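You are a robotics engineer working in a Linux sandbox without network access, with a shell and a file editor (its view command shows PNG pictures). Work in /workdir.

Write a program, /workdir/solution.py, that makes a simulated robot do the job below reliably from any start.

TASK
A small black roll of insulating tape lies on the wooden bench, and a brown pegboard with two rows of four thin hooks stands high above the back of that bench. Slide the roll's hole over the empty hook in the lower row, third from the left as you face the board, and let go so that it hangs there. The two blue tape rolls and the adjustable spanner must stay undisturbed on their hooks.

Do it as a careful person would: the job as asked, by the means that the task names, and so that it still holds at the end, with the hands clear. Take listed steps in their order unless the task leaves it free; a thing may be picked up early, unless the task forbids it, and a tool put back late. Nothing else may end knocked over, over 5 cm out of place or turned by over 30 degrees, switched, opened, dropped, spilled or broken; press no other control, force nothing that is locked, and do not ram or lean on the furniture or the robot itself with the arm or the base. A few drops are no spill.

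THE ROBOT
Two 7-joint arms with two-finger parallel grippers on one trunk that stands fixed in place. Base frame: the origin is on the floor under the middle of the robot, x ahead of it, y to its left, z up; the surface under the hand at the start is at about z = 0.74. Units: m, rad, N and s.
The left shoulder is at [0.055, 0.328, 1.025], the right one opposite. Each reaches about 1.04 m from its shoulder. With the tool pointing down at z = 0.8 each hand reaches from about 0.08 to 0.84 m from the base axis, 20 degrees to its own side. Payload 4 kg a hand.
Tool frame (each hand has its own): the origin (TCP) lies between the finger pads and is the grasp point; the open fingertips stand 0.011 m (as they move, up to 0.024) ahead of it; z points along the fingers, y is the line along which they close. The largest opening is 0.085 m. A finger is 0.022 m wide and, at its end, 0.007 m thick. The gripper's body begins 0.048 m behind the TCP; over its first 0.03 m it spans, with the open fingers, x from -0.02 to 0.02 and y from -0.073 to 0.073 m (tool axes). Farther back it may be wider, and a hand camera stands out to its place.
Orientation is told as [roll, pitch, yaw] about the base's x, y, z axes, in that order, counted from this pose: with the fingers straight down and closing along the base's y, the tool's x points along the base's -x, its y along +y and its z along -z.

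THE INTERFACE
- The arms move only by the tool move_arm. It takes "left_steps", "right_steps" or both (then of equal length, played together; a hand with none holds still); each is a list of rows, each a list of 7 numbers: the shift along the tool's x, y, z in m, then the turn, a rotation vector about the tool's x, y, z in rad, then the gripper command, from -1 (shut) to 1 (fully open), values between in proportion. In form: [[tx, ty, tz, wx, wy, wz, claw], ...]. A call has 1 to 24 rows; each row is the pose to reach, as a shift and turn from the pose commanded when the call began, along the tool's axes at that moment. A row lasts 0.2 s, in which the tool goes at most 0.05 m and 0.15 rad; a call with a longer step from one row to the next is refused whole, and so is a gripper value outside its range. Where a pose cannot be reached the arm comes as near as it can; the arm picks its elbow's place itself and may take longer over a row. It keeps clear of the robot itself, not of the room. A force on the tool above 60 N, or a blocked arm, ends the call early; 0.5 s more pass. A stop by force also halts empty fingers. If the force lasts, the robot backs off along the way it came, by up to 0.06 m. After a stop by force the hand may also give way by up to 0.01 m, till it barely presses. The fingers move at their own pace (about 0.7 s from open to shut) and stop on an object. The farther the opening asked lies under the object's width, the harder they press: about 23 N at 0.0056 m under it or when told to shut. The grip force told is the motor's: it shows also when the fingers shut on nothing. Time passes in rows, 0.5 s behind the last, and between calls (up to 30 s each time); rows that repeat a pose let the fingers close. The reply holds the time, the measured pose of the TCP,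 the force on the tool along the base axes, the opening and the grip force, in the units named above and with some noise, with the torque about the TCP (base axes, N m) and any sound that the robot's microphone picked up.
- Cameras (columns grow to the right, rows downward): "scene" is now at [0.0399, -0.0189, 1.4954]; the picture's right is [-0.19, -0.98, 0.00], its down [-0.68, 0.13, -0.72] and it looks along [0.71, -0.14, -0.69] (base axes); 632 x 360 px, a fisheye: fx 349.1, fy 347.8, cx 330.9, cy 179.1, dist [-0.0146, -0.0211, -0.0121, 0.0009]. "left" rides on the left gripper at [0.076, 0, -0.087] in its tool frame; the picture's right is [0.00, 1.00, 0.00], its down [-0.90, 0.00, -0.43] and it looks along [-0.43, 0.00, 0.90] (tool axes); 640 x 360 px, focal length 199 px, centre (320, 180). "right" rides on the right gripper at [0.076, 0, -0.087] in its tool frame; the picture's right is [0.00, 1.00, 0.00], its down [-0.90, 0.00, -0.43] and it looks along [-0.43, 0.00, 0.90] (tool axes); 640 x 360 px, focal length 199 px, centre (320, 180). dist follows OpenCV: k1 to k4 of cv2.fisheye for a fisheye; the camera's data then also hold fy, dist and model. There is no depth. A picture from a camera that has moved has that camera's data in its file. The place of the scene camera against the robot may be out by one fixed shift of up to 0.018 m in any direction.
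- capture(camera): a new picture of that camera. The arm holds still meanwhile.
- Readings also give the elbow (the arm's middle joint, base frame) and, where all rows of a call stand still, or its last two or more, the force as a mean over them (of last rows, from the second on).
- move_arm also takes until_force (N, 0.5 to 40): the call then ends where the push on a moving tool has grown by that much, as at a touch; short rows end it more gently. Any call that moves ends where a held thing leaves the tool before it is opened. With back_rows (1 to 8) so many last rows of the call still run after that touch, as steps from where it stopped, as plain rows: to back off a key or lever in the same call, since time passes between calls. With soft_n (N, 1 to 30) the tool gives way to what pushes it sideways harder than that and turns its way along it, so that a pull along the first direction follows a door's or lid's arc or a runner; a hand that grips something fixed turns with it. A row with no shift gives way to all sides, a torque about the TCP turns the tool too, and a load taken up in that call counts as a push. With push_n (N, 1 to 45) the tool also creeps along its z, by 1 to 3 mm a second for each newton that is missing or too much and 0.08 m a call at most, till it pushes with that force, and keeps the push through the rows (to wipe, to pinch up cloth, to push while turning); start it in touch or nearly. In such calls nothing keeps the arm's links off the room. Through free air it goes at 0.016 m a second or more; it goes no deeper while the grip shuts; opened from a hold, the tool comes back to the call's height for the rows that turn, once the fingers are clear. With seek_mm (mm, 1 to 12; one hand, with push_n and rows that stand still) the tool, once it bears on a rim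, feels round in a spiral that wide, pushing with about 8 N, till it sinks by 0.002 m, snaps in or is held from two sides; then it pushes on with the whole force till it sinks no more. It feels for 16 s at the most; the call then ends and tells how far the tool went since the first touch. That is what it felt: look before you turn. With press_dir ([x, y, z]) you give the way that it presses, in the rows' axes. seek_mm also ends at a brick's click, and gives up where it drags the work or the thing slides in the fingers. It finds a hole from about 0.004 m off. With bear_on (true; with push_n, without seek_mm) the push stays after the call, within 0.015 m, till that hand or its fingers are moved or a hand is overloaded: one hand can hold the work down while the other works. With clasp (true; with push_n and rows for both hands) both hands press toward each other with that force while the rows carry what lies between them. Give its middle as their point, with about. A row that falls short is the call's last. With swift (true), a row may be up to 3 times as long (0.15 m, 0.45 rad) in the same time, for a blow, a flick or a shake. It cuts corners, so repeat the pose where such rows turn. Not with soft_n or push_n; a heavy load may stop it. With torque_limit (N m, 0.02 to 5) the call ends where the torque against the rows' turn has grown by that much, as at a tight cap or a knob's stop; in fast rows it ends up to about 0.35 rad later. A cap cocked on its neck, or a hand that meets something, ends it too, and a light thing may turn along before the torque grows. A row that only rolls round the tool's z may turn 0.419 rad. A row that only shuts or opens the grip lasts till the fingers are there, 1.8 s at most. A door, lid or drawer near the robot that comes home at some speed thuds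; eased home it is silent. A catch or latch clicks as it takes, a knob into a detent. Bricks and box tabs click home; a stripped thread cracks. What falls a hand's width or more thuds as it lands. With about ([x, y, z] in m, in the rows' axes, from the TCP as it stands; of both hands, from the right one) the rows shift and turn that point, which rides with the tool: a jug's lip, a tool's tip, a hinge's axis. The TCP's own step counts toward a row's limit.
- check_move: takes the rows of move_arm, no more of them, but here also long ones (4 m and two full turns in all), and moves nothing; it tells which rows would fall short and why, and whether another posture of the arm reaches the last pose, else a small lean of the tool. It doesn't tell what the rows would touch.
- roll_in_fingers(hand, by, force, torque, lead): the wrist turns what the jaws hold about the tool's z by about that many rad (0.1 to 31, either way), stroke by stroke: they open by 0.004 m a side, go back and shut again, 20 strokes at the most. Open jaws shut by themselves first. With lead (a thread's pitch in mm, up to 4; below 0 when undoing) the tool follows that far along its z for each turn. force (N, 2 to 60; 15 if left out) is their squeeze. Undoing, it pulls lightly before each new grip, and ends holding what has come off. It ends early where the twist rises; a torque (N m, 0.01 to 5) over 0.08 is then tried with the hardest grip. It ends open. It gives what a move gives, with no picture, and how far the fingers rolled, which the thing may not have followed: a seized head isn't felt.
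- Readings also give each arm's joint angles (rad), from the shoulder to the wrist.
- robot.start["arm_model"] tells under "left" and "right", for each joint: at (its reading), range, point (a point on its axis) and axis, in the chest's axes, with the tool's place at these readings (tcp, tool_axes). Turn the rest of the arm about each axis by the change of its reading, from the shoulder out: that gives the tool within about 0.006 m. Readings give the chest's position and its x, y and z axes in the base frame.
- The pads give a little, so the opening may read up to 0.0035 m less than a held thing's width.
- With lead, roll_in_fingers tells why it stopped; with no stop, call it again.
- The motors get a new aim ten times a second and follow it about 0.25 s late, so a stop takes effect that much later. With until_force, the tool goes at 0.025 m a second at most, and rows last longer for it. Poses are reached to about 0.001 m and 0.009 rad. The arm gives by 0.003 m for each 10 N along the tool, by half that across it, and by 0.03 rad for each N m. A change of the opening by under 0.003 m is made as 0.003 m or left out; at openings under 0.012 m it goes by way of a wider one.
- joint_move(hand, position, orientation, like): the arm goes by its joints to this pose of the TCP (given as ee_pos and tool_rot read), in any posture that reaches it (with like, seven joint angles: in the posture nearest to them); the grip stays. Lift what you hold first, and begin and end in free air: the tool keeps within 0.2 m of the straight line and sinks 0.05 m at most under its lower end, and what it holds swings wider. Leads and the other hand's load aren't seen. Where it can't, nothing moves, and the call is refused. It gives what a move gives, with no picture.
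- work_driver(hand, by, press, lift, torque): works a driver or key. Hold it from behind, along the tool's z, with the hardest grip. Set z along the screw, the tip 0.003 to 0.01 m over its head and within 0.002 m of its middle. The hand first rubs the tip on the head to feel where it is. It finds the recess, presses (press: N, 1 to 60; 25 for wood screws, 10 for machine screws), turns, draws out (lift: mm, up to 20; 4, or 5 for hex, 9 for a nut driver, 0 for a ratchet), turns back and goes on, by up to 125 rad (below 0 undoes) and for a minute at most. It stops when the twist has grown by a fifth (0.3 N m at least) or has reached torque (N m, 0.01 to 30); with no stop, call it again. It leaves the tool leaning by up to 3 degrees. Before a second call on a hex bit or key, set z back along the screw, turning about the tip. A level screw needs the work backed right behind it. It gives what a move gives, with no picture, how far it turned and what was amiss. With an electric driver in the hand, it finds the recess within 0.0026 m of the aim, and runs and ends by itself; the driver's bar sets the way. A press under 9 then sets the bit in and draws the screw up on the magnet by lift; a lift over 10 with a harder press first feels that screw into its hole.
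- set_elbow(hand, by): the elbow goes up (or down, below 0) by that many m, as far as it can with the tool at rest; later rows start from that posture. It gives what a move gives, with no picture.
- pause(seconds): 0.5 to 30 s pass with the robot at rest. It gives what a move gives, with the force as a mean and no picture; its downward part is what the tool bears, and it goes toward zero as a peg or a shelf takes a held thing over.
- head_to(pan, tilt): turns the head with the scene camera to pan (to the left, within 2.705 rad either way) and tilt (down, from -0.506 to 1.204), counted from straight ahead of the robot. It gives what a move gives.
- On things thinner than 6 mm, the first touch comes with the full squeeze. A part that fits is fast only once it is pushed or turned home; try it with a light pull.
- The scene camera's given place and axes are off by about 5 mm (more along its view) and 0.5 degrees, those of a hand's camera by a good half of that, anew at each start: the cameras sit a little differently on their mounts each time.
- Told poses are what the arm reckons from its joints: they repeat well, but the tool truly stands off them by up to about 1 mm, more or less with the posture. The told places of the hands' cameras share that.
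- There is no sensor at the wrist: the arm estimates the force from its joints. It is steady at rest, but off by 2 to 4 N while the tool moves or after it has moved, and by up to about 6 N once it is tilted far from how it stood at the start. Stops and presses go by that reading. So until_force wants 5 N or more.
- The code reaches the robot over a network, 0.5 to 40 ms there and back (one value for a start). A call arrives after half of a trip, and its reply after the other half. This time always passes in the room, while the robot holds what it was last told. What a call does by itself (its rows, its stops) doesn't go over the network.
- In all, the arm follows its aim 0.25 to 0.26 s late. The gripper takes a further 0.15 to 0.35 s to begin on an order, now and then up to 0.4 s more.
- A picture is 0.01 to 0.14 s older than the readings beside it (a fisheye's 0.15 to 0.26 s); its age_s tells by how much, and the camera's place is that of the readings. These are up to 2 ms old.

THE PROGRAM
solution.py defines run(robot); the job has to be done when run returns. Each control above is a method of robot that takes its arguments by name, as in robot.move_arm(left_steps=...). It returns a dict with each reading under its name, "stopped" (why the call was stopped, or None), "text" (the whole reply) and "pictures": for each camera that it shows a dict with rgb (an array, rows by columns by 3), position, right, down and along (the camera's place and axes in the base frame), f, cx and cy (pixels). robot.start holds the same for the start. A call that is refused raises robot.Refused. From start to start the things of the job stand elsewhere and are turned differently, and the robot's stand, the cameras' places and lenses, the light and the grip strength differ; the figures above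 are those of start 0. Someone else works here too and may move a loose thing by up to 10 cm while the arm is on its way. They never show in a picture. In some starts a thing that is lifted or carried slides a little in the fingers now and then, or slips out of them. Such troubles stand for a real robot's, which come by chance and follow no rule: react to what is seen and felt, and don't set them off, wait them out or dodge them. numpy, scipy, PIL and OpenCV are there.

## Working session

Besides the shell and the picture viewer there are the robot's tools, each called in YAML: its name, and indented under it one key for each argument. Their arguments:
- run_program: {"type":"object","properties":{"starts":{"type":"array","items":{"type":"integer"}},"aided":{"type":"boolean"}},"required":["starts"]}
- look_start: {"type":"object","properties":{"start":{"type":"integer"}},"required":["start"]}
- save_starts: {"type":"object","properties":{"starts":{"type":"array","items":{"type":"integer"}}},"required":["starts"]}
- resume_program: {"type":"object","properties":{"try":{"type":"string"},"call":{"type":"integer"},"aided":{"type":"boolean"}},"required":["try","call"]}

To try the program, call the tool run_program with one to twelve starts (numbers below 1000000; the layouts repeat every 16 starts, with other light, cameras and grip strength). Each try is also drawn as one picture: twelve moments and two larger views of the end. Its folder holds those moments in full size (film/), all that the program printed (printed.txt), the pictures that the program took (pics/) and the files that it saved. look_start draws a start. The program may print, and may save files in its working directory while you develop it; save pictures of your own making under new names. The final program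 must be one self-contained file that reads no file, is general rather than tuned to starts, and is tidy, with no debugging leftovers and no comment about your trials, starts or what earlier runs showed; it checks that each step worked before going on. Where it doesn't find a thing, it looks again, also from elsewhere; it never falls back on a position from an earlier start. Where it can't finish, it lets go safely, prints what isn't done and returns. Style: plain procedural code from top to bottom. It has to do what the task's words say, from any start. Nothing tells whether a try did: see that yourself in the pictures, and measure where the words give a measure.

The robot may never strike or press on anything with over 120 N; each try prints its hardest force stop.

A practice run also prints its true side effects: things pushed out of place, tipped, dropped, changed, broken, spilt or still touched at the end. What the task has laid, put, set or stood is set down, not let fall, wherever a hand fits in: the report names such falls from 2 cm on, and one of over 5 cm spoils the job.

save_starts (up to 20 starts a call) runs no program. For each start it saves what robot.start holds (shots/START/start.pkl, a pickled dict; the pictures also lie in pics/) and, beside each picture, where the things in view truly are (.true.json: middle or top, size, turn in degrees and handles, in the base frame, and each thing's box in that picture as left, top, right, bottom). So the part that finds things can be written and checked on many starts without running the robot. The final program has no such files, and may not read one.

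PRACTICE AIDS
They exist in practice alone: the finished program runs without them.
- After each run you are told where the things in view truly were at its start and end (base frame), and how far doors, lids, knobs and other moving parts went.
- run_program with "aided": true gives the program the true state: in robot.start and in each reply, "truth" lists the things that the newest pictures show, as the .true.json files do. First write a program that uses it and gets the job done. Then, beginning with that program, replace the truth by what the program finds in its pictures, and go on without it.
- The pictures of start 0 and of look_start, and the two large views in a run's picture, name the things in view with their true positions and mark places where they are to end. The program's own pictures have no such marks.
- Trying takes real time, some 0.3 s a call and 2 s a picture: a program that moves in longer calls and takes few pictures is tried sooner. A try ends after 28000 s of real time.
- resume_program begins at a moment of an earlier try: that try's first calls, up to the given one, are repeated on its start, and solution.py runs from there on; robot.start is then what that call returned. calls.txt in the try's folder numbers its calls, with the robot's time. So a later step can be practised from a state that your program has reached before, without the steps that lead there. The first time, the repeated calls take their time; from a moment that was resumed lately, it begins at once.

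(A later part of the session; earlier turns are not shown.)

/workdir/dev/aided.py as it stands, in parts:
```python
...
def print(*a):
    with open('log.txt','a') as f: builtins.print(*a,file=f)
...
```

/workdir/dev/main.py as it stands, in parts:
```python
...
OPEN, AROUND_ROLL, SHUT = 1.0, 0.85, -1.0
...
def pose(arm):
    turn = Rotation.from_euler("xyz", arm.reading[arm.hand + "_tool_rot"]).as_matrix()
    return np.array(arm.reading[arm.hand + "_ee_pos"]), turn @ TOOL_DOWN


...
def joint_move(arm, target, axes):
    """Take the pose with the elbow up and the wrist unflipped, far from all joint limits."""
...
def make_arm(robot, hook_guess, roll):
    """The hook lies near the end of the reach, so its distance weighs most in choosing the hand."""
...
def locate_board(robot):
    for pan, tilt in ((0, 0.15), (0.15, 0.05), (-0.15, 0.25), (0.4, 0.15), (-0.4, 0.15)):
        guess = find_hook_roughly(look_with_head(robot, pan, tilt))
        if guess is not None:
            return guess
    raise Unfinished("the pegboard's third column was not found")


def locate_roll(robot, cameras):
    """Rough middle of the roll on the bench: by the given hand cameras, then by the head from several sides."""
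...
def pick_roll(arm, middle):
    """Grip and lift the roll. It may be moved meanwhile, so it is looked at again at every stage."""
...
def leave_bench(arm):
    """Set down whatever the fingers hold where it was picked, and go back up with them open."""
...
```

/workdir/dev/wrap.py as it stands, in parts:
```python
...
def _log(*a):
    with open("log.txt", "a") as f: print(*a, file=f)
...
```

run_program:
  starts: [212,220,221,222,223,224,225,226,227,228,229,230]

```text
start 212: the program ran to its end; ended at 71 s after 53 calls; force stops 0; side effects: none; picture: runs/012_start212/film.png
truly, at the start (base frame, m): insulating tape middle [0.596, -0.159, 0.749], turned 165.0 degrees; bottom third pegboard hook top [0.964, -0.064, 1.426], turned -90.0 degrees; masking tape middle [0.974, -0.064, 1.542], turned 80.0 degrees; masking tape middle [0.974, 0.164, 1.389], turned 79.0 degrees; adjustable spanner middle [0.984, -0.32, 1.328], turned -175.0 degrees; ground jumper middle [0.422, -0.344, 0.748], turned -89.0 degrees; ground jumper middle [0.422, -0.297, 0.748], turned -88.0 degrees; ground jumper middle [0.422, -0.391, 0.748], turned -92.0 degrees; ground jumper middle [0.422, -0.25, 0.748], turned -93.0 degrees; battery pack middle [0.54, 0.28, 0.773], turned -84.0 degrees; spanner middle [0.522, -0.44, 0.744], turned 8.0 degrees; battery pack middle [0.55, 0.165, 0.773], turned -97.0 degrees; tag press lever middle [0.796, 0.451, 1.076], turned to -0.0 degrees (shut 0.0, open 70.0)
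truly, at the end (base frame, m): insulating tape middle [0.968, -0.064, 1.409], turned -106.0 degrees; bottom third pegboard hook top [0.964, -0.064, 1.426], turned -90.0 degrees; masking tape middle [0.974, -0.064, 1.542], turned 80.0 degrees; masking tape middle [0.974, 0.164, 1.389], turned 79.0 degrees; adjustable spanner middle [0.984, -0.32, 1.328], turned -175.0 degrees; lug crimper lever middle [0.796, -0.179, 1.076], turned to -0.0 degrees (shut 0.0, open 70.0); lug crimper ram middle [0.8, -0.11, 0.97], slid to -0.0 (shut 0.0, open 0.057); battery pack middle [0.54, 0.28, 0.773], turned -84.0 degrees; insulating tape middle [0.979, -0.318, 1.561], turned 80.0 degrees; battery pack middle [0.55, 0.165, 0.773], turned -97.0 degrees; tag press lever middle [0.796, 0.451, 1.076], turned to -0.0 degrees (shut 0.0, open 70.0)
truly, parts that move: tag press lever turns from 0 (shut) to 70 (open) degrees: -0 at the start, -0 to -0 on the way, -0 at the end; lug crimper lever turns from 0 (shut) to 70 (open) degrees: -0 at the start, -0 to -0 on the way, -0 at the end; lug crimper ram slides from 0 (shut) to 57 (open) mm: -0 at the start, -0 to -0 on the way, -0 at the end; cordless screwdriver trigger slides from 0 (shut) to 4 (open) mm: -0 at the start, -0 to -0 on the way, -0 at the end; depth test block left screw slides from 0 (shut) to 18 (open) mm: 0 at the start, 0 to 0 on the way, 0 at the end; cordless screwdriver direction switch turns from 0 (shut) to 50 (open) degrees: -0 at the start, -0 to -0 on the way, -0 at the end; depth test block middle screw slides from 0 (shut) to 18 (open) mm: 0 at the start, 0 to 0 on the way, 0 at the end
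Done: the roll hangs on the third hook of the lower row.

start 220: the program ran to its end; ended at 68 s after 53 calls; force stops 0; side effects: none; picture: runs/012_start220/film.png
truly, at the start (base frame, m): insulating tape middle [0.595, -0.185, 0.749], turned 35.0 degrees; bottom third pegboard hook top [0.964, -0.064, 1.426], turned -90.0 degrees; masking tape middle [0.974, -0.064, 1.542], turned 80.0 degrees; masking tape middle [0.974, 0.164, 1.389], turned 79.0 degrees; adjustable spanner middle [0.984, -0.32, 1.328], turned -175.0 degrees; ground jumper middle [0.414, -0.344, 0.748], turned -89.0 degrees; ground jumper middle [0.414, -0.297, 0.748], turned -88.0 degrees; ground jumper middle [0.414, -0.391, 0.748], turned -92.0 degrees; ground jumper middle [0.414, -0.25, 0.748], turned -93.0 degrees; battery pack middle [0.54, 0.28, 0.773], turned -84.0 degrees; spanner middle [0.514, -0.44, 0.744], turned 8.0 degrees; battery pack middle [0.55, 0.165, 0.773], turned -97.0 degrees; tag press lever middle [0.796, 0.451, 1.076], turned to -0.0 degrees (shut 0.0, open 70.0)
truly, at the end (base frame, m): insulating tape middle [0.969, -0.064, 1.409], turned 87.0 degrees; bottom third pegboard hook top [0.964, -0.064, 1.426], turned -90.0 degrees; masking tape middle [0.974, -0.064, 1.542], turned 80.0 degrees; masking tape middle [0.974, 0.164, 1.389], turned 79.0 degrees; adjustable spanner middle [0.984, -0.32, 1.328], turned -175.0 degrees; lug crimper lever middle [0.796, -0.179, 1.076], turned to -0.0 degrees (shut 0.0, open 70.0); lug crimper ram middle [0.8, -0.11, 0.97], slid to -0.0 (shut 0.0, open 0.057); battery pack middle [0.54, 0.28, 0.773], turned -84.0 degrees; insulating tape middle [0.979, -0.318, 1.561], turned 80.0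 degrees; battery pack middle [0.55, 0.165, 0.773], turned -97.0 degrees; tag press lever middle [0.796, 0.451, 1.076], turned to -0.0 degrees (shut 0.0, open 70.0)
truly, parts that move: tag press lever turns from 0 (shut) to 70 (open) degrees: -0 at the start, -0 to -0 on the way, -0 at the end; lug crimper lever turns from 0 (shut) to 70 (open) degrees: -0 at the start, -0 to -0 on the way, -0 at the end; lug crimper ram slides from 0 (shut) to 57 (open) mm: -0 at the start, -0 to -0 on the way, -0 at the end; cordless screwdriver trigger slides from 0 (shut) to 4 (open) mm: -0 at the start, -0 to -0 on the way, -0 at the end; depth test block left screw slides from 0 (shut) to 18 (open) mm: 0 at the start, 0 to 0 on the way, 0 at the end; depth test block middle screw slides from 0 (shut) to 18 (open) mm: 0 at the start, 0 to 0 on the way, 0 at the end; cordless screwdriver direction switch turns from 0 (shut) to 50 (open) degrees: -0 at the start, -0 to -0 on the way, -0 at the end; depth test block right screw slides from 0 (shut) to 18 (open) mm: 0 at the start, 0 to 0 on the way, 0 at the end
Done: the roll hangs on the third hook of the lower row.

start 221: the program ran to its end; ended at 83 s after 65 calls; force stops 0; side effects: none; picture: runs/012_start221/film.png
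truly, at the start (base frame, m): insulating tape middle [0.554, -0.152, 0.749], turned 171.0 degrees; bottom third pegboard hook top [0.964, -0.064, 1.426], turned -90.0 degrees; masking tape middle [0.974, -0.064, 1.542], turned 80.0 degrees; masking tape middle [0.974, 0.164, 1.389], turned 79.0 degrees; adjustable spanner middle [0.984, -0.32, 1.328], turned -175.0 degrees; battery pack middle [0.54, 0.28, 0.773], turned -84.0 degrees; ground jumper middle [0.528, -0.344, 0.748], turned -89.0 degrees; ground jumper middle [0.528, -0.297, 0.748], turned -88.0 degrees; ground jumper middle [0.528, -0.391, 0.748], turned -92.0 degrees; ground jumper middle [0.528, -0.25, 0.748], turned -93.0 degrees; battery pack middle [0.55, 0.165, 0.773], turned -97.0 degrees; tag press lever middle [0.796, 0.451, 1.076], turned to -0.0 degrees (shut 0.0, open 70.0)
truly, at the end (base frame, m): insulating tape middle [0.968, -0.064, 1.409], turned -104.0 degrees; bottom third pegboard hook top [0.964, -0.064, 1.426], turned -90.0 degrees; masking tape middle [0.974, -0.064, 1.542], turned 80.0 degrees; masking tape middle [0.974, 0.164, 1.389], turned 79.0 degrees; adjustable spanner middle [0.984, -0.32, 1.328], turned -175.0 degrees; lug crimper lever middle [0.796, -0.179, 1.076], turned to -0.0 degrees (shut 0.0, open 70.0); lug crimper ram middle [0.8, -0.11, 0.97], slid to -0.0 (shut 0.0, open 0.057); battery pack middle [0.54, 0.28, 0.773], turned -84.0 degrees; insulating tape middle [0.979, -0.318, 1.561], turned 80.0 degrees; battery pack middle [0.55, 0.165, 0.773], turned -97.0 degrees; tag press lever middle [0.796, 0.451, 1.076], turned to -0.0 degrees (shut 0.0, open 70.0)
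truly, parts that move: tag press lever turns from 0 (shut) to 70 (open) degrees: -0 at the start, -0 to -0 on the way, -0 at the end; lug crimper lever turns from 0 (shut) to 70 (open) degrees: -0 at the start, -0 to -0 on the way, -0 at the end; lug crimper ram slides from 0 (shut) to 57 (open) mm: -0 at the start, -0 to -0 on the way, -0 at the end; cordless screwdriver trigger slides from 0 (shut) to 4 (open) mm: -0 at the start, -0 to -0 on the way, -0 at the end; cordless screwdriver direction switch turns from 0 (shut) to 50 (open) degrees: -0 at the start, -0 to -0 on the way, -0 at the end; depth test block left screw slides from 0 (shut) to 18 (open) mm: 0 at the start, 0 to 0 on the way, 0 at the end
Done: the roll hangs on the third hook of the lower row.

start 222: the program ran to its end; ended at 69 s after 53 calls; force stops 0; side effects: none; picture: runs/012_start222/film.png
truly, at the start (base frame, m): insulating tape middle [0.482, -0.111, 0.749], turned -151.0 degrees; bottom third pegboard hook top [0.964, -0.014, 1.426], turned -90.0 degrees; masking tape middle [0.974, -0.014, 1.542], turned 80.0 degrees; masking tape middle [0.974, 0.214, 1.389], turned 79.0 degrees; adjustable spanner middle [0.984, -0.27, 1.328], turned -175.0 degrees; battery pack middle [0.54, 0.33, 0.773], turned -84.0 degrees; battery pack middle [0.55, 0.215, 0.773], turned -97.0 degrees; ground jumper middle [0.57, -0.327, 0.748], turned -89.0 degrees; ground jumper middle [0.57, -0.374, 0.748], turned -92.0 degrees; ground jumper middle [0.57, -0.28, 0.748], turned -88.0 degrees; ground jumper middle [0.57, -0.233, 0.748], turned -93.0 degrees
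truly, at the end (base frame, m): insulating tape middle [0.968, -0.015, 1.409], turned -94.0 degrees; bottom third pegboard hook top [0.964, -0.014, 1.426], turned -90.0 degrees; masking tape middle [0.974, -0.014, 1.542], turned 80.0 degrees; masking tape middle [0.974, 0.214, 1.389], turned 79.0 degrees; adjustable spanner middle [0.984, -0.27, 1.328], turned -175.0 degrees; lug crimper lever middle [0.796, -0.129, 1.076], turned to -0.0 degrees (shut 0.0, open 70.0); lug crimper ram middle [0.8, -0.06, 0.97], slid to -0.0 (shut 0.0, open 0.057); battery pack middle [0.54, 0.33, 0.773], turned -84.0 degrees; insulating tape middle [0.979, -0.268, 1.561], turned 80.0 degrees; battery pack middle [0.55, 0.215, 0.773], turned -97.0 degrees
truly, parts that move: lug crimper lever turns from 0 (shut) to 70 (open) degrees: -0 at the start, -0 to -0 on the way, -0 at the end; lug crimper ram slides from 0 (shut) to 57 (open) mm: -0 at the start, -0 to -0 on the way, -0 at the end; cordless screwdriver trigger slides from 0 (shut) to 4 (open) mm: -0 at the start, -0 to -0 on the way, -0 at the end; depth test block left screw slides from 0 (shut) to 18 (open) mm: 0 at the start, 0 to 0 on the way, 0 at the end; cordless screwdriver direction switch turns from 0 (shut) to 50 (open) degrees: -0 at the start, -0 to -0 on the way, -0 at the end
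Done: the roll hangs on the third hook of the lower row.

start 223: the program ran to its end; ended at 72 s after 53 calls; force stops 0; side effects: none; picture: runs/012_start223/film.png
truly, at the start (base frame, m): insulating tape middle [0.481, -0.1, 0.749], turned -84.0 degrees; bottom third pegboard hook top [0.964, -0.014, 1.426], turned -90.0 degrees; masking tape middle [0.974, -0.014, 1.542], turned 80.0 degrees; masking tape middle [0.974, 0.214, 1.389], turned 79.0 degrees; adjustable spanner middle [0.984, -0.27, 1.328], turned -175.0 degrees; battery pack middle [0.54, 0.33, 0.773], turned -84.0 degrees; ground jumper middle [0.532, -0.341, 0.748], turned -92.0 degrees; ground jumper middle [0.532, -0.294, 0.748], turned -89.0 degrees; battery pack middle [0.55, 0.215, 0.773], turned -97.0 degrees; ground jumper middle [0.532, -0.247, 0.748], turned -88.0 degrees; ground jumper middle [0.532, -0.2, 0.748], turned -93.0 degrees
truly, at the end (base frame, m): insulating tape middle [0.968, -0.014, 1.409], turned -86.0 degrees; bottom third pegboard hook top [0.964, -0.014, 1.426], turned -90.0 degrees; masking tape middle [0.974, -0.014, 1.542], turned 80.0 degrees; masking tape middle [0.974, 0.214, 1.389], turned 79.0 degrees; adjustable spanner middle [0.984, -0.27, 1.328], turned -175.0 degrees; lug crimper lever middle [0.796, -0.129, 1.076], turned to -0.0 degrees (shut 0.0, open 70.0); lug crimper ram middle [0.8, -0.06, 0.97], slid to -0.0 (shut 0.0, open 0.057); battery pack middle [0.54, 0.33, 0.773], turned -84.0 degrees; insulating tape middle [0.979, -0.268, 1.561], turned 80.0 degrees; battery pack middle [0.55, 0.215, 0.773], turned -97.0 degrees
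truly, parts that move: lug crimper lever turns from 0 (shut) to 70 (open) degrees: -0 at the start, -0 to -0 on the way, -0 at the end; lug crimper ram slides from 0 (shut) to 57 (open) mm: -0 at the start, -0 to -0 on the way, -0 at the end; cordless screwdriver trigger slides from 0 (shut) to 4 (open) mm: -0 at the start, -0 to -0 on the way, -0 at the end; cordless screwdriver direction switch turns from 0 (shut) to 50 (open) degrees: -0 at the start, -0 to -0 on the way, -0 at the end
Done: the roll hangs on the third hook of the lower row.

start 224: the program ran to its end; ended at 69 s after 53 calls; force stops 0; side effects: none; picture: runs/012_start224/film.png
truly, at the start (base frame, m): insulating tape middle [0.468, -0.071, 0.749], turned 165.0 degrees; bottom third pegboard hook top [0.964, -0.014, 1.426], turned -90.0 degrees; masking tape middle [0.974, -0.014, 1.542], turned 80.0 degrees; masking tape middle [0.974, 0.214, 1.389], turned 79.0 degrees; adjustable spanner middle [0.984, -0.27, 1.328], turned -175.0 degrees; ground jumper middle [0.434, -0.341, 0.748], turned -92.0 degrees; ground jumper middle [0.434, -0.294, 0.748], turned -89.0 degrees; battery pack middle [0.54, 0.33, 0.773], turned -84.0 degrees; ground jumper middle [0.434, -0.247, 0.748], turned -88.0 degrees; ground jumper middle [0.434, -0.2, 0.748], turned -93.0 degrees; battery pack middle [0.55, 0.215, 0.773], turned -97.0 degrees; spanner middle [0.534, -0.39, 0.744], turned 8.0 degrees
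truly, at the end (base frame, m): insulating tape middle [0.969, -0.014, 1.409], turned 100.0 degrees; bottom third pegboard hook top [0.964, -0.014, 1.426], turned -90.0 degrees; masking tape middle [0.974, -0.014, 1.542], turned 80.0 degrees; masking tape middle [0.974, 0.214, 1.389], turned 79.0 degrees; adjustable spanner middle [0.984, -0.27, 1.328], turned -175.0 degrees; lug crimper lever middle [0.796, -0.129, 1.076], turned to -0.0 degrees (shut 0.0, open 70.0); lug crimper ram middle [0.8, -0.06, 0.97], slid to -0.0 (shut 0.0, open 0.057); battery pack middle [0.54, 0.33, 0.773], turned -84.0 degrees; insulating tape middle [0.979, -0.268, 1.561], turned 80.0 degrees; battery pack middle [0.55, 0.215, 0.773], turned -97.0 degrees
truly, parts that move: lug crimper lever turns from 0 (shut) to 70 (open) degrees: -0 at the start, -0 to -0 on the way, -0 at the end; lug crimper ram slides from 0 (shut) to 57 (open) mm: -0 at the start, -0 to -0 on the way, -0 at the end; cordless screwdriver trigger slides from 0 (shut) to 4 (open) mm: -0 at the start, -0 to -0 on the way, -0 at the end; cordless screwdriver direction switch turns from 0 (shut) to 50 (open) degrees: -0 at the start, -0 to -0 on the way, -0 at the end
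Done: the roll hangs on the third hook of the lower row.

start 225: the program ran to its end; ended at 90 s after 69 calls; force stops 0; side effects: none; picture: runs/012_start225/film.png
truly, at the start (base frame, m): insulating tape middle [0.461, -0.09, 0.749], turned -142.0 degrees; bottom third pegboard hook top [0.964, -0.014, 1.426], turned -90.0 degrees; masking tape middle [0.974, -0.014, 1.542], turned 80.0 degrees; masking tape middle [0.974, 0.214, 1.389], turned 79.0 degrees; adjustable spanner middle [0.984, -0.27, 1.328], turned -175.0 degrees; ground jumper middle [0.384, -0.341, 0.748], turned -92.0 degrees; ground jumper middle [0.384, -0.294, 0.748], turned -89.0 degrees; ground jumper middle [0.384, -0.247, 0.748], turned -88.0 degrees; battery pack middle [0.54, 0.33, 0.773], turned -84.0 degrees; ground jumper middle [0.384, -0.2, 0.748], turned -93.0 degrees; spanner middle [0.484, -0.39, 0.744], turned 8.0 degrees; battery pack middle [0.55, 0.215, 0.773], turned -97.0 degrees
truly, at the end (base frame, m): insulating tape middle [0.968, -0.014, 1.409], turned -94.0 degrees; bottom third pegboard hook top [0.964, -0.014, 1.426], turned -90.0 degrees; masking tape middle [0.974, -0.014, 1.542], turned 80.0 degrees; masking tape middle [0.974, 0.214, 1.389], turned 79.0 degrees; adjustable spanner middle [0.984, -0.27, 1.328], turned -175.0 degrees; lug crimper lever middle [0.796, -0.129, 1.076], turned to -0.0 degrees (shut 0.0, open 70.0); lug crimper ram middle [0.8, -0.06, 0.97], slid to -0.0 (shut 0.0, open 0.057); battery pack middle [0.54, 0.33, 0.773], turned -84.0 degrees; battery pack middle [0.55, 0.215, 0.773], turned -97.0 degrees; insulating tape middle [0.979, -0.268, 1.561], turned 80.0 degrees
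truly, parts that move: lug crimper lever turns from 0 (shut) to 70 (open) degrees: -0 at the start, -0 to -0 on the way, -0 at the end; lug crimper ram slides from 0 (shut) to 57 (open) mm: -0 at the start, -0 to -0 on the way, -0 at the end; cordless screwdriver trigger slides from 0 (shut) to 4 (open) mm: -0 at the start, -0 to -0 on the way, -0 at the end; cordless screwdriver direction switch turns from 0 (shut) to 50 (open) degrees: -0 at the start, -0 to -0 on the way, -0 at the end
Done: the roll hangs on the third hook of the lower row.

start 226: the program ran to its end; ended at 97 s after 73 calls; force stops 0; side effects: none; picture: runs/012_start226/film.png
truly, at the start (base frame, m): insulating tape middle [0.501, 0.011, 0.749], turned 25.0 degrees; bottom third pegboard hook top [0.964, 0.036, 1.426], turned -90.0 degrees; masking tape middle [0.974, 0.036, 1.542], turned 80.0 degrees; masking tape middle [0.974, 0.264, 1.389], turned 79.0 degrees; adjustable spanner middle [0.984, -0.22, 1.328], turned -175.0 degrees; battery pack middle [0.54, 0.38, 0.773], turned -84.0 degrees; battery pack middle [0.55, 0.265, 0.773], turned -97.0 degrees; ground jumper middle [0.504, -0.291, 0.748], turned -92.0 degrees; ground jumper middle [0.504, -0.244, 0.748], turned -89.0 degrees; ground jumper middle [0.504, -0.197, 0.748], turned -88.0 degrees; ground jumper middle [0.504, -0.15, 0.748], turned -93.0 degrees
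truly, at the end (base frame, m): insulating tape middle [0.969, 0.035, 1.409], turned 88.0 degrees; bottom third pegboard hook top [0.964, 0.036, 1.426], turned -90.0 degrees; masking tape middle [0.974, 0.036, 1.542], turned 80.0 degrees; masking tape middle [0.974, 0.264, 1.389], turned 79.0 degrees; adjustable spanner middle [0.984, -0.22, 1.328], turned -175.0 degrees; lug crimper lever middle [0.796, -0.079, 1.076], turned to -0.0 degrees (shut 0.0, open 70.0); lug crimper ram middle [0.8, -0.01, 0.97], slid to -0.0 (shut 0.0, open 0.057); ground jumper middle [0.504, -0.291, 0.748], turned -92.0 degrees; ground jumper middle [0.504, -0.244, 0.748], turned -89.0 degrees; ground jumper middle [0.504, -0.197, 0.748], turned -88.0 degrees; ground jumper middle [0.504, -0.15, 0.748], turned -93.0 degrees
truly, parts that move: cordless screwdriver trigger slides from 0 (shut) to 4 (open) mm: -0 at the start, -0 to -0 on the way, -0 at the end; lug crimper ram slides from 0 (shut) to 57 (open) mm: -0 at the start, -0 to -0 on the way, -0 at the end; lug crimper lever turns from 0 (shut) to 70 (open) degrees: -0 at the start, -0 to -0 on the way, -0 at the end; cordless screwdriver direction switch turns from 0 (shut) to 50 (open) degrees: -0 at the start, -0 to -0 on the way, -0 at the end
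Done: the roll hangs on the third hook of the lower row.

start 227: the program ran to its end; ended at 70 s after 53 calls; force stops 0; side effects: none; picture: runs/012_start227/film.png
truly, at the start (base frame, m): insulating tape middle [0.471, -0.119, 0.749], turned -27.0 degrees; bottom third pegboard hook top [0.964, -0.064, 1.426], turned -90.0 degrees; masking tape middle [0.974, -0.064, 1.542], turned 80.0 degrees; masking tape middle [0.974, 0.164, 1.389], turned 79.0 degrees; adjustable spanner middle [0.984, -0.32, 1.328], turned -175.0 degrees; battery pack middle [0.54, 0.28, 0.773], turned -84.0 degrees; ground jumper middle [0.526, -0.344, 0.748], turned -89.0 degrees; ground jumper middle [0.526, -0.297, 0.748], turned -88.0 degrees; ground jumper middle [0.526, -0.391, 0.748], turned -92.0 degrees; ground jumper middle [0.526, -0.25, 0.748], turned -93.0 degrees; battery pack middle [0.55, 0.165, 0.773], turned -97.0 degrees; tag press lever middle [0.796, 0.451, 1.076], turned to -0.0 degrees (shut 0.0, open 70.0)
truly, at the end (base frame, m): insulating tape middle [0.968, -0.065, 1.409], turned -84.0 degrees; bottom third pegboard hook top [0.964, -0.064, 1.426], turned -90.0 degrees; masking tape middle [0.974, -0.064, 1.542], turned 80.0 degrees; masking tape middle [0.974, 0.164, 1.389], turned 79.0 degrees; adjustable spanner middle [0.984, -0.32, 1.328], turned -175.0 degrees; lug crimper lever middle [0.796, -0.179, 1.076], turned to -0.0 degrees (shut 0.0, open 70.0); lug crimper ram middle [0.8, -0.11, 0.97], slid to -0.0 (shut 0.0, open 0.057); battery pack middle [0.54, 0.28, 0.773], turned -84.0 degrees; insulating tape middle [0.979, -0.318, 1.561], turned 80.0 degrees; battery pack middle [0.55, 0.165, 0.773], turned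 -97.0 degrees; tag press lever middle [0.796, 0.451, 1.076], turned to -0.0 degrees (shut 0.0, open 70.0)
truly, parts that move: tag press lever turns from 0 (shut) to 70 (open) degrees: -0 at the start, -0 to -0 on the way, -0 at the end; lug crimper lever turns from 0 (shut) to 70 (open) degrees: -0 at the start, -0 to -0 on the way, -0 at the end; lug crimper ram slides from 0 (shut) to 57 (open) mm: -0 at the start, -0 to -0 on the way, -0 at the end; cordless screwdriver trigger slides from 0 (shut) to 4 (open) mm: -0 at the start, -0 to -0 on the way, -0 at the end; cordless screwdriver direction switch turns from 0 (shut) to 50 (open) degrees: -0 at the start, -0 to -0 on the way, -0 at the end
Done: the roll hangs on the third hook of the lower row.

start 228: the program ran to its end; ended at 90 s after 69 calls; force stops 0; side effects: none; picture: runs/012_start228/film.png
truly, at the start (base frame, m): insulating tape middle [0.596, -0.159, 0.749], turned 165.0 degrees; bottom third pegboard hook top [0.964, -0.064, 1.426], turned -90.0 degrees; masking tape middle [0.974, -0.064, 1.542], turned 80.0 degrees; masking tape middle [0.974, 0.164, 1.389], turned 79.0 degrees; adjustable spanner middle [0.984, -0.32, 1.328], turned -175.0 degrees; ground jumper middle [0.422, -0.344, 0.748], turned -89.0 degrees; ground jumper middle [0.422, -0.297, 0.748], turned -88.0 degrees; ground jumper middle [0.422, -0.391, 0.748], turned -92.0 degrees; ground jumper middle [0.422, -0.25, 0.748], turned -93.0 degrees; battery pack middle [0.54, 0.28, 0.773], turned -84.0 degrees; spanner middle [0.522, -0.44, 0.744], turned 8.0 degrees; battery pack middle [0.55, 0.165, 0.773], turned -97.0 degrees; tag press lever middle [0.796, 0.451, 1.076], turned to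 -0.0 degrees (shut 0.0, open 70.0)
truly, at the end (base frame, m): insulating tape middle [0.969, -0.064, 1.409], turned -95.0 degrees; bottom third pegboard hook top [0.964, -0.064, 1.426], turned -90.0 degrees; masking tape middle [0.974, -0.064, 1.542], turned 80.0 degrees; masking tape middle [0.974, 0.164, 1.389], turned 79.0 degrees; adjustable spanner middle [0.984, -0.32, 1.328], turned -175.0 degrees; lug crimper lever middle [0.796, -0.179, 1.076], turned to -0.0 degrees (shut 0.0, open 70.0); lug crimper ram middle [0.8, -0.11, 0.97], slid to -0.0 (shut 0.0, open 0.057); battery pack middle [0.54, 0.28, 0.773], turned -84.0 degrees; insulating tape middle [0.979, -0.318, 1.561], turned 80.0 degrees; battery pack middle [0.55, 0.165, 0.773], turned -97.0 degrees; tag press lever middle [0.796, 0.451, 1.076], turned to -0.0 degrees (shut 0.0, open 70.0)
truly, parts that move: tag press lever turns from 0 (shut) to 70 (open) degrees: -0 at the start, -0 to -0 on the way, -0 at the end; lug crimper lever turns from 0 (shut) to 70 (open) degrees: -0 at the start, -0 to -0 on the way, -0 at the end; lug crimper ram slides from 0 (shut) to 57 (open) mm: -0 at the start, -0 to -0 on the way, -0 at the end; cordless screwdriver trigger slides from 0 (shut) to 4 (open) mm: -0 at the start, -0 to -0 on the way, -0 at the end; depth test block left screw slides from 0 (shut) to 18 (open) mm: 0 at the start, 0 to 0 on the way, 0 at the end; cordless screwdriver direction switch turns from 0 (shut) to 50 (open) degrees: -0 at the start, -0 to -0 on the way, -0 at the end; depth test block middle screw slides from 0 (shut) to 18 (open) mm: 0 at the start, 0 to 0 on the way, 0 at the end
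Done: the roll hangs on the third hook of the lower row.

start 229: the program ran to its end; ended at 91 s after 71 calls; force stops 0; side effects: none; picture: runs/012_start229/film.png
truly, at the start (base frame, m): insulating tape middle [0.511, -0.104, 0.749], turned 100.0 degrees; bottom third pegboard hook top [0.964, -0.064, 1.426], turned -90.0 degrees; masking tape middle [0.974, -0.064, 1.542], turned 80.0 degrees; masking tape middle [0.974, 0.164, 1.389], turned 79.0 degrees; adjustable spanner middle [0.984, -0.32, 1.328], turned -175.0 degrees; ground jumper middle [0.426, -0.344, 0.748], turned -89.0 degrees; ground jumper middle [0.426, -0.297, 0.748], turned -88.0 degrees; ground jumper middle [0.426, -0.391, 0.748], turned -92.0 degrees; ground jumper middle [0.426, -0.25, 0.748], turned -93.0 degrees; battery pack middle [0.54, 0.28, 0.773], turned -84.0 degrees; spanner middle [0.526, -0.44, 0.744], turned 8.0 degrees; battery pack middle [0.55, 0.165, 0.773], turned -97.0 degrees; tag press lever middle [0.796, 0.451, 1.076], turned to -0.0 degrees (shut 0.0, open 70.0)
truly, at the end (base frame, m): insulating tape middle [0.969, -0.064, 1.409], turned 90.0 degrees; bottom third pegboard hook top [0.964, -0.064, 1.426], turned -90.0 degrees; masking tape middle [0.974, -0.064, 1.542], turned 80.0 degrees; masking tape middle [0.974, 0.164, 1.389], turned 79.0 degrees; adjustable spanner middle [0.984, -0.32, 1.328], turned -175.0 degrees; lug crimper lever middle [0.796, -0.179, 1.076], turned to -0.0 degrees (shut 0.0, open 70.0); lug crimper ram middle [0.8, -0.11, 0.97], slid to -0.0 (shut 0.0, open 0.057); battery pack middle [0.54, 0.28, 0.773], turned -84.0 degrees; insulating tape middle [0.979, -0.318, 1.561], turned 80.0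 degrees; battery pack middle [0.55, 0.165, 0.773], turned -97.0 degrees; tag press lever middle [0.796, 0.451, 1.076], turned to -0.0 degrees (shut 0.0, open 70.0)
truly, parts that move: tag press lever turns from 0 (shut) to 70 (open) degrees: -0 at the start, -0 to -0 on the way, -0 at the end; lug crimper lever turns from 0 (shut) to 70 (open) degrees: -0 at the start, -0 to -0 on the way, -0 at the end; lug crimper ram slides from 0 (shut) to 57 (open) mm: -0 at the start, -0 to -0 on the way, -0 at the end; cordless screwdriver trigger slides from 0 (shut) to 4 (open) mm: -0 at the start, -0 to -0 on the way, -0 at the end; cordless screwdriver direction switch turns from 0 (shut) to 50 (open) degrees: -0 at the start, -0 to -0 on the way, -0 at the end
Done: the roll hangs on the third hook of the lower row.

start 230: the program ran to its end; ended at 83 s after 65 calls; force stops 0; side effects: none; picture: runs/012_start230/film.png
truly, at the start (base frame, m): insulating tape middle [0.523, -0.122, 0.749], turned -76.0 degrees; bottom third pegboard hook top [0.964, -0.064, 1.426], turned -90.0 degrees; masking tape middle [0.974, -0.064, 1.542], turned 80.0 degrees; masking tape middle [0.974, 0.164, 1.389], turned 79.0 degrees; adjustable spanner middle [0.984, -0.32, 1.328], turned -175.0 degrees; ground jumper middle [0.444, -0.344, 0.748], turned -89.0 degrees; ground jumper middle [0.444, -0.297, 0.748], turned -88.0 degrees; ground jumper middle [0.444, -0.391, 0.748], turned -92.0 degrees; ground jumper middle [0.444, -0.25, 0.748], turned -93.0 degrees; battery pack middle [0.54, 0.28, 0.773], turned -84.0 degrees; battery pack middle [0.55, 0.165, 0.773], turned -97.0 degrees; spanner middle [0.544, -0.44, 0.744], turned 8.0 degrees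; tag press lever middle [0.796, 0.451, 1.076], turned to -0.0 degrees (shut 0.0, open 70.0)
truly, at the end (base frame, m): insulating tape middle [0.968, -0.064, 1.409], turned -91.0 degrees; bottom third pegboard hook top [0.964, -0.064, 1.426], turned -90.0 degrees; masking tape middle [0.974, -0.064, 1.542], turned 80.0 degrees; masking tape middle [0.974, 0.164, 1.389], turned 79.0 degrees; adjustable spanner middle [0.984, -0.32, 1.328], turned -175.0 degrees; lug crimper lever middle [0.796, -0.179, 1.076], turned to -0.0 degrees (shut 0.0, open 70.0); lug crimper ram middle [0.8, -0.11, 0.97], slid to -0.0 (shut 0.0, open 0.057); battery pack middle [0.54, 0.28, 0.773], turned -84.0 degrees; insulating tape middle [0.979, -0.318, 1.561], turned 80.0 degrees; battery pack middle [0.55, 0.165, 0.773], turned -97.0 degrees; tag press lever middle [0.796, 0.451, 1.076], turned to -0.0 degrees (shut 0.0, open 70.0)
truly, parts that move: tag press lever turns from 0 (shut) to 70 (open) degrees: -0 at the start, -0 to -0 on the way, -0 at the end; lug crimper lever turns from 0 (shut) to 70 (open) degrees: -0 at the start, -0 to -0 on the way, -0 at the end; lug crimper ram slides from 0 (shut) to 57 (open) mm: -0 at the start, -0 to -0 on the way, -0 at the end; cordless screwdriver trigger slides from 0 (shut) to 4 (open) mm: -0 at the start, -0 to -0 on the way, -0 at the end; cordless screwdriver direction switch turns from 0 (shut) to 50 (open) degrees: -0 at the start, -0 to -0 on the way, -0 at the end
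Done: the roll hangs on the third hook of the lower row.
```

```bash
cd /workdir; cat > dev/summ.sh <<'E'
#!/bin/bash
# events that are off the nominal path
for f in runs/$1_*/log.txt; do
  echo "== $(dirname $f | sed 's/.*_//') last seat $(grep -o 'seat=\[[^]]*\]' $f | tail -1 | tr -s ' ') rolls $(grep '^locate_roll' $f | grep -o '\[.*\]' | tr -s ' ' | sed 's/ 0.7495//' | tr '\n' ' ')"
  grep -E "^(travel|joint_move|pick_roll|thread_roll|tip_shows_in_front|rests_on_hook|roll_hangs) False|^(see_roll_on_bench|fit_hook|find_hook_roughly|choose_grasp) None|see_roll_in_hand \[.None|heard" $f | sed -E 's/ q=\[[^]]*\]//' | tr -s ' ' | cut -c1-230
done
E
chmod +x dev/summ.sh; dev/summ.sh 012
```

```text
== start212 last seat seat=[ 1. 0.1 17.2] rolls [ 0.594 -0.164] [ 0.594 -0.158] 
== start220 last seat seat=[-0.4 -0.3 18.2] rolls [ 0.594 -0.182] [ 0.594 -0.188] 
== start221 last seat seat=[-0. -0.2 16.6] rolls [ 0.556 -0.15] [ 0.556 -0.154] [ 0.588 -0.108] 
see_roll_on_bench None 
pick_roll False cpu=0.41
== start222 last seat seat=[-1.7 0.4 18.7] rolls [ 0.482 -0.108] [ 0.482 -0.11] 
== start223 last seat seat=[ 1.3 0.1 16.9] rolls [ 0.478 -0.102] [ 0.48 -0.098] 
== start224 last seat seat=[-1.3 -0.1 17.5] rolls [ 0.466 -0.072] [ 0.47 -0.07] 
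== start225 last seat seat=[-2. 0.2 20. ] rolls [ 0.464 -0.092] [ 0.458 -0.088] [ 0.456 -0.088] 
travel False t=44.1 p=[ 0.4536 -0.0913 0.8654] err=[0. 0. 0.] F=[-0.3, -0.8, 0.5] o=0.0105 stopped in row 4 (right hand): the held thing left the tool; the commanded pose is now the 
see_roll_in_hand ['None'] 
pick_roll False cpu=0.63
== start226 last seat seat=[-2.4 -0. 17.4] rolls [0.504 0.018] [0.496 0.012] [0.536 0.11] 
travel False t=46.8 p=[0.4865 0.1358 1.0088] err=[ 6.3 -44.9 -56.2] F=[-1.4, -0.5, 1.3] o=0.0075 stopped in row 6 (left hand): the held thing left the tool; the commanded pose is now the heard: thud 
== start227 last seat seat=[-0.4 -0.2 17.6] rolls [ 0.472 -0.116] [ 0.474 -0.118] 
== start228 last seat seat=[-0.5 0.4 17.7] rolls [ 0.6 -0.16] [ 0.596 -0.158] [ 0.594 -0.162] 
travel False t=43.5 p=[ 0.5901 -0.1605 0.8644] err=[ 0.1 -0.3 -0.2] F=[-2.5, -1.2, 1.0] o=0.0099 stopped in row 4 (right hand): the held thing left the tool; the commanded pose is now the 
see_roll_in_hand ['None'] 
pick_roll False cpu=0.64
== start229 last seat seat=[-0.7 -0.1 17.2] rolls [ 0.51 -0.108] [ 0.512 -0.104] [ 0.508 -0.126] 
travel False t=45.5 p=[ 0.4968 -0.1536 0.9666] err=[ 10.3 46.7 -98.4] F=[1.4, -1.4, -1.4] o=0.028 stopped in row 4 (right hand): the held thing left the tool; the commanded pose is now the heard: thud 
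== start230 last seat seat=[-0.7 -0.2 18. ] rolls [ 0.524 -0.124] [ 0.524 -0.12] [ 0.44 -0.086] 
see_roll_on_bench None 
pick_roll False cpu=0.43
```

```bash
cd /workdir; sed -n 27,50p runs/012_start226/log.txt | sed -E 's/ q=\[[^]]*\]//' | tr -s ' '| cut -c1-200; ls runs/012_start226/pics/*.png | xargs -n1 basename | tr '\n' ' '
```

```text
set_grip None t=43.5 p=[0.4962 0.018 0.7653] F=[-1.2, -0.6, 1.9] o=0.0616 None 
travel True t=44.8 p=[0.4963 0.0176 0.8657] err=[ 0.1 -0.4 0.4] F=[-1.5, 0.4, 2.9] o=0.0616 None 
see_roll_in_hand [{'middle': '[0.5003 0.011 0.8497]', 'axis': '[ 0.0072 0.0016 -1. ]'}] seat=[ 0.3 0.2 17.8] axis=[-0.42 -0.005 0.907] 
pick_roll True cpu=0.82
travel False t=46.8 p=[0.4865 0.1358 1.0088] err=[ 6.3 -44.9 -56.2] F=[-1.4, -0.5, 1.3] o=0.0075 stopped in row 6 (left hand): the held thing left the tool; the commanded pose is now the heard: thud 
joint_move True t=48.1 p=[0.48 0.1806 1.0648] err=[-0.2 -0.1 -0.2] F=[-1.6, -1.0, 0.8] o=0.0 None 
set_grip None t=50.6 p=[0.48 0.1805 1.0647] F=[-1.3, -1.0, 0.7] o=0.0785 None 
travel True t=51.3 p=[0.48 0.1805 1.0647] err=[-0.2 -0.2 -0.3] F=[-1.3, -1.1, 0.8] o=0.0785 None 
leave_bench None 
locate_roll [0.536 0.11 0.7495] cpu=1.68
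set_grip None t=55.2 p=[0.48 0.1805 1.0647] F=[-1.3, -0.7, 0.9] o=0.0785 None 
travel True t=56.7 p=[0.4513 0.1493 0.9495] err=[-0. 0.9 0.6] F=[-1.6, 0.6, 2.2] o=0.0785 None 
see_roll_on_bench {'middle': '[0.5145 0.1122 0.7884]', 'axis': '[ 0.0196 -0.0045 -0.9998]'} 
choose_grasp z[ 0.434 -0.079 -0.898] x[ 0.884 -0.158 0.441] 
travel True t=58.2 p=[0.4734 0.1199 0.916 ] err=[0.4 0.1 0.5] F=[-0.5, 0.6, 1.5] o=0.0785 None 
see_roll_on_bench {'middle': '[0.5151 0.1118 0.7886]', 'axis': '[-0.007 -0.0581 -0.9983]'} 
travel True t=62.7 p=[0.5072 0.113 0.8329] err=[-1. -0.1 -1. ] F=[-1.2, 0.6, 1.8] o=0.0785 None 
see_roll_on_bench {'middle': '[0.5155 0.1124 0.7881]', 'axis': '[-0.0096 -0.0011 -1. ]'} 
travel True t=65.2 p=[0.509 0.1133 0.8038] err=[ 0.3 -0.3 0.4] F=[-2.0, 0.8, 1.2] o=0.0785 None 
see_roll_on_bench {'middle': '[0.5156 0.1123 0.7875]', 'axis': '[-0.0121 0.001 -0.9999]'} 
set_grip None t=67.2 p=[0.509 0.1133 0.8037] F=[-2.1, 0.9, 1.2] o=0.0608 None 
travel True t=68.5 p=[0.5089 0.1137 0.9039] err=[-0.1 0.4 0.2] F=[-1.1, 0.7, 0.8] o=0.0608 None 
see_roll_in_hand [{'middle': '[0.516 0.1125 0.8879]', 'axis': '[ 0.0015 0.0007 -1. ]'}] seat=[-0.6 -0.1 17.5] axis=[-0.439 -0.007 0.898] 
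pick_roll True cpu=0.81
000_left.png 000_right.png 000_scene.png 002_scene.png 003_right.png 009_left.png 011_left.png 013_left.png 015_left.png 018_left.png 020_left.png 024_left.png 027_left.png 030_left.png 032_left.png 035_left.png 038_left.png 045_left.png 048_scene.png 051_left.png 053_left.png 056_left.png 058_left.png 062_left.png 065_left.png 068_left.png 070_left.png 072_left.png 075_left.png 077_left.png 080_left.png 086_left.png 
```

```bash
cd /workdir; python3 - <<'E'
from PIL import Image
d='runs/012_start226/pics/'
ims=[Image.open(d+f).convert('RGB').resize((640,360)) for f in ['045_left.png','048_scene.png','051_left.png','058_left.png']]
W=Image.new('RGB',(1280,720))
for i,im in enumerate(ims): W.paste(im,((i%2)*640,(i//2)*360))
W.save('/tmp/m.png')
E
```

```text
(no output)
```

View /tmp/m.png

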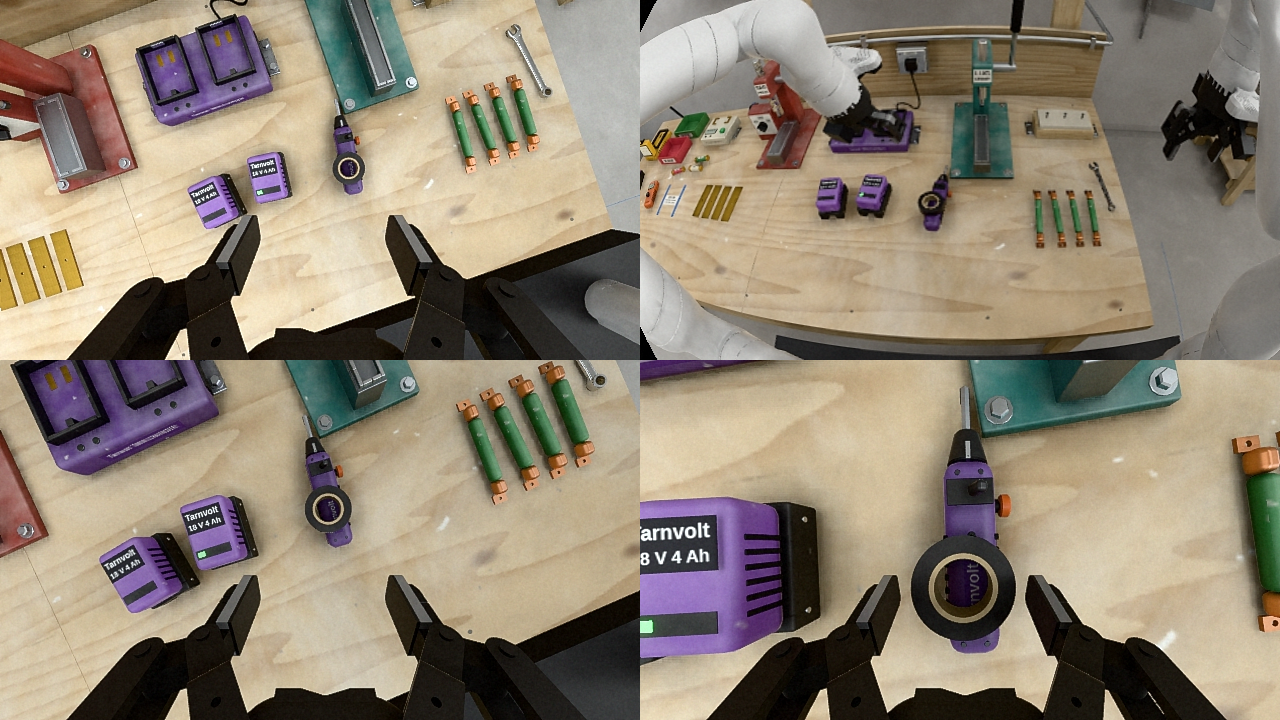

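```bash
cd /workdir; cat > dev/drop_test.py <<'E'

# ======== drop experiment (development only) ========
import pickle, json
def _truth(robot, cam):
    r = robot.capture(camera=cam)
    return [t for t in r.get("truth", []) if "insul" in t["name"] and t["centre"][2] < 1.3], r
def run(robot):
    rng = np.random.default_rng(int(robot.start["pictures"]["scene"]["rgb"].sum()) % 100000)
    guess = locate_board(robot)
    roll = locate_roll(robot, ("right", "left"))
    arm = make_arm(robot, guess, roll)
    joint_move(arm, *arm.low)
    out = []
    for k in range(10):
        ok = False
        for _ in range(2):
            roll = locate_roll(robot, (arm.hand,))
            if roll is not None and pick_roll(arm, roll):
                ok = True; break
            leave_bench(arm)
        if not ok:
            out.append("FAIL"); break
        # carry over to a random spot above the clutter and let it fall on the move
        tcp, now = pose(arm)
        target = np.array([rng.uniform(0.45, 0.56), arm.low[0][1] * rng.uniform(-0.2, 1.1), 1.06]); axes = arm.low[1]
        move = np.r_[now.T @ (target - tcp), Rotation.from_matrix(now.T @ axes).as_rotvec()]
        n = int(max(np.linalg.norm(move[:3]) / 0.04, np.linalg.norm(move[3:]) / 0.14)) + 1
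        j = rng.integers(max(n - 3, 1), n + 1)
        arm.reading = robot.move_arm(**{arm.hand + "_steps": [[*(move * min(i / n, 1)).tolist(), SHUT if i < j else OPEN] for i in range(1, n + 3)]})
        arm.grip = OPEN
        leave_bench(arm)
        robot.head_to(pan=0, tilt=0.9)
        T, r = _truth(robot, "scene")
        out.append(str([np.round(t["centre"], 3).tolist() for t in T])); _log("TRUTH", T)
    if not ok:
        views = []
        for pan, tilt in ((0, 0.9),):
            robot.head_to(pan=pan, tilt=tilt); T, r = _truth(robot, "scene"); views.append((T, r["pictures"]["scene"]))
        T, r = _truth(robot, arm.hand); views.append((T, r["pictures"][arm.hand]))
        pickle.dump(views, open("views.pkl", "wb"))
    print(" ".join(out))
E
cat dev/main.py dev/wrap.py dev/drop_test.py > solution.py
```

```text
(no output)
```

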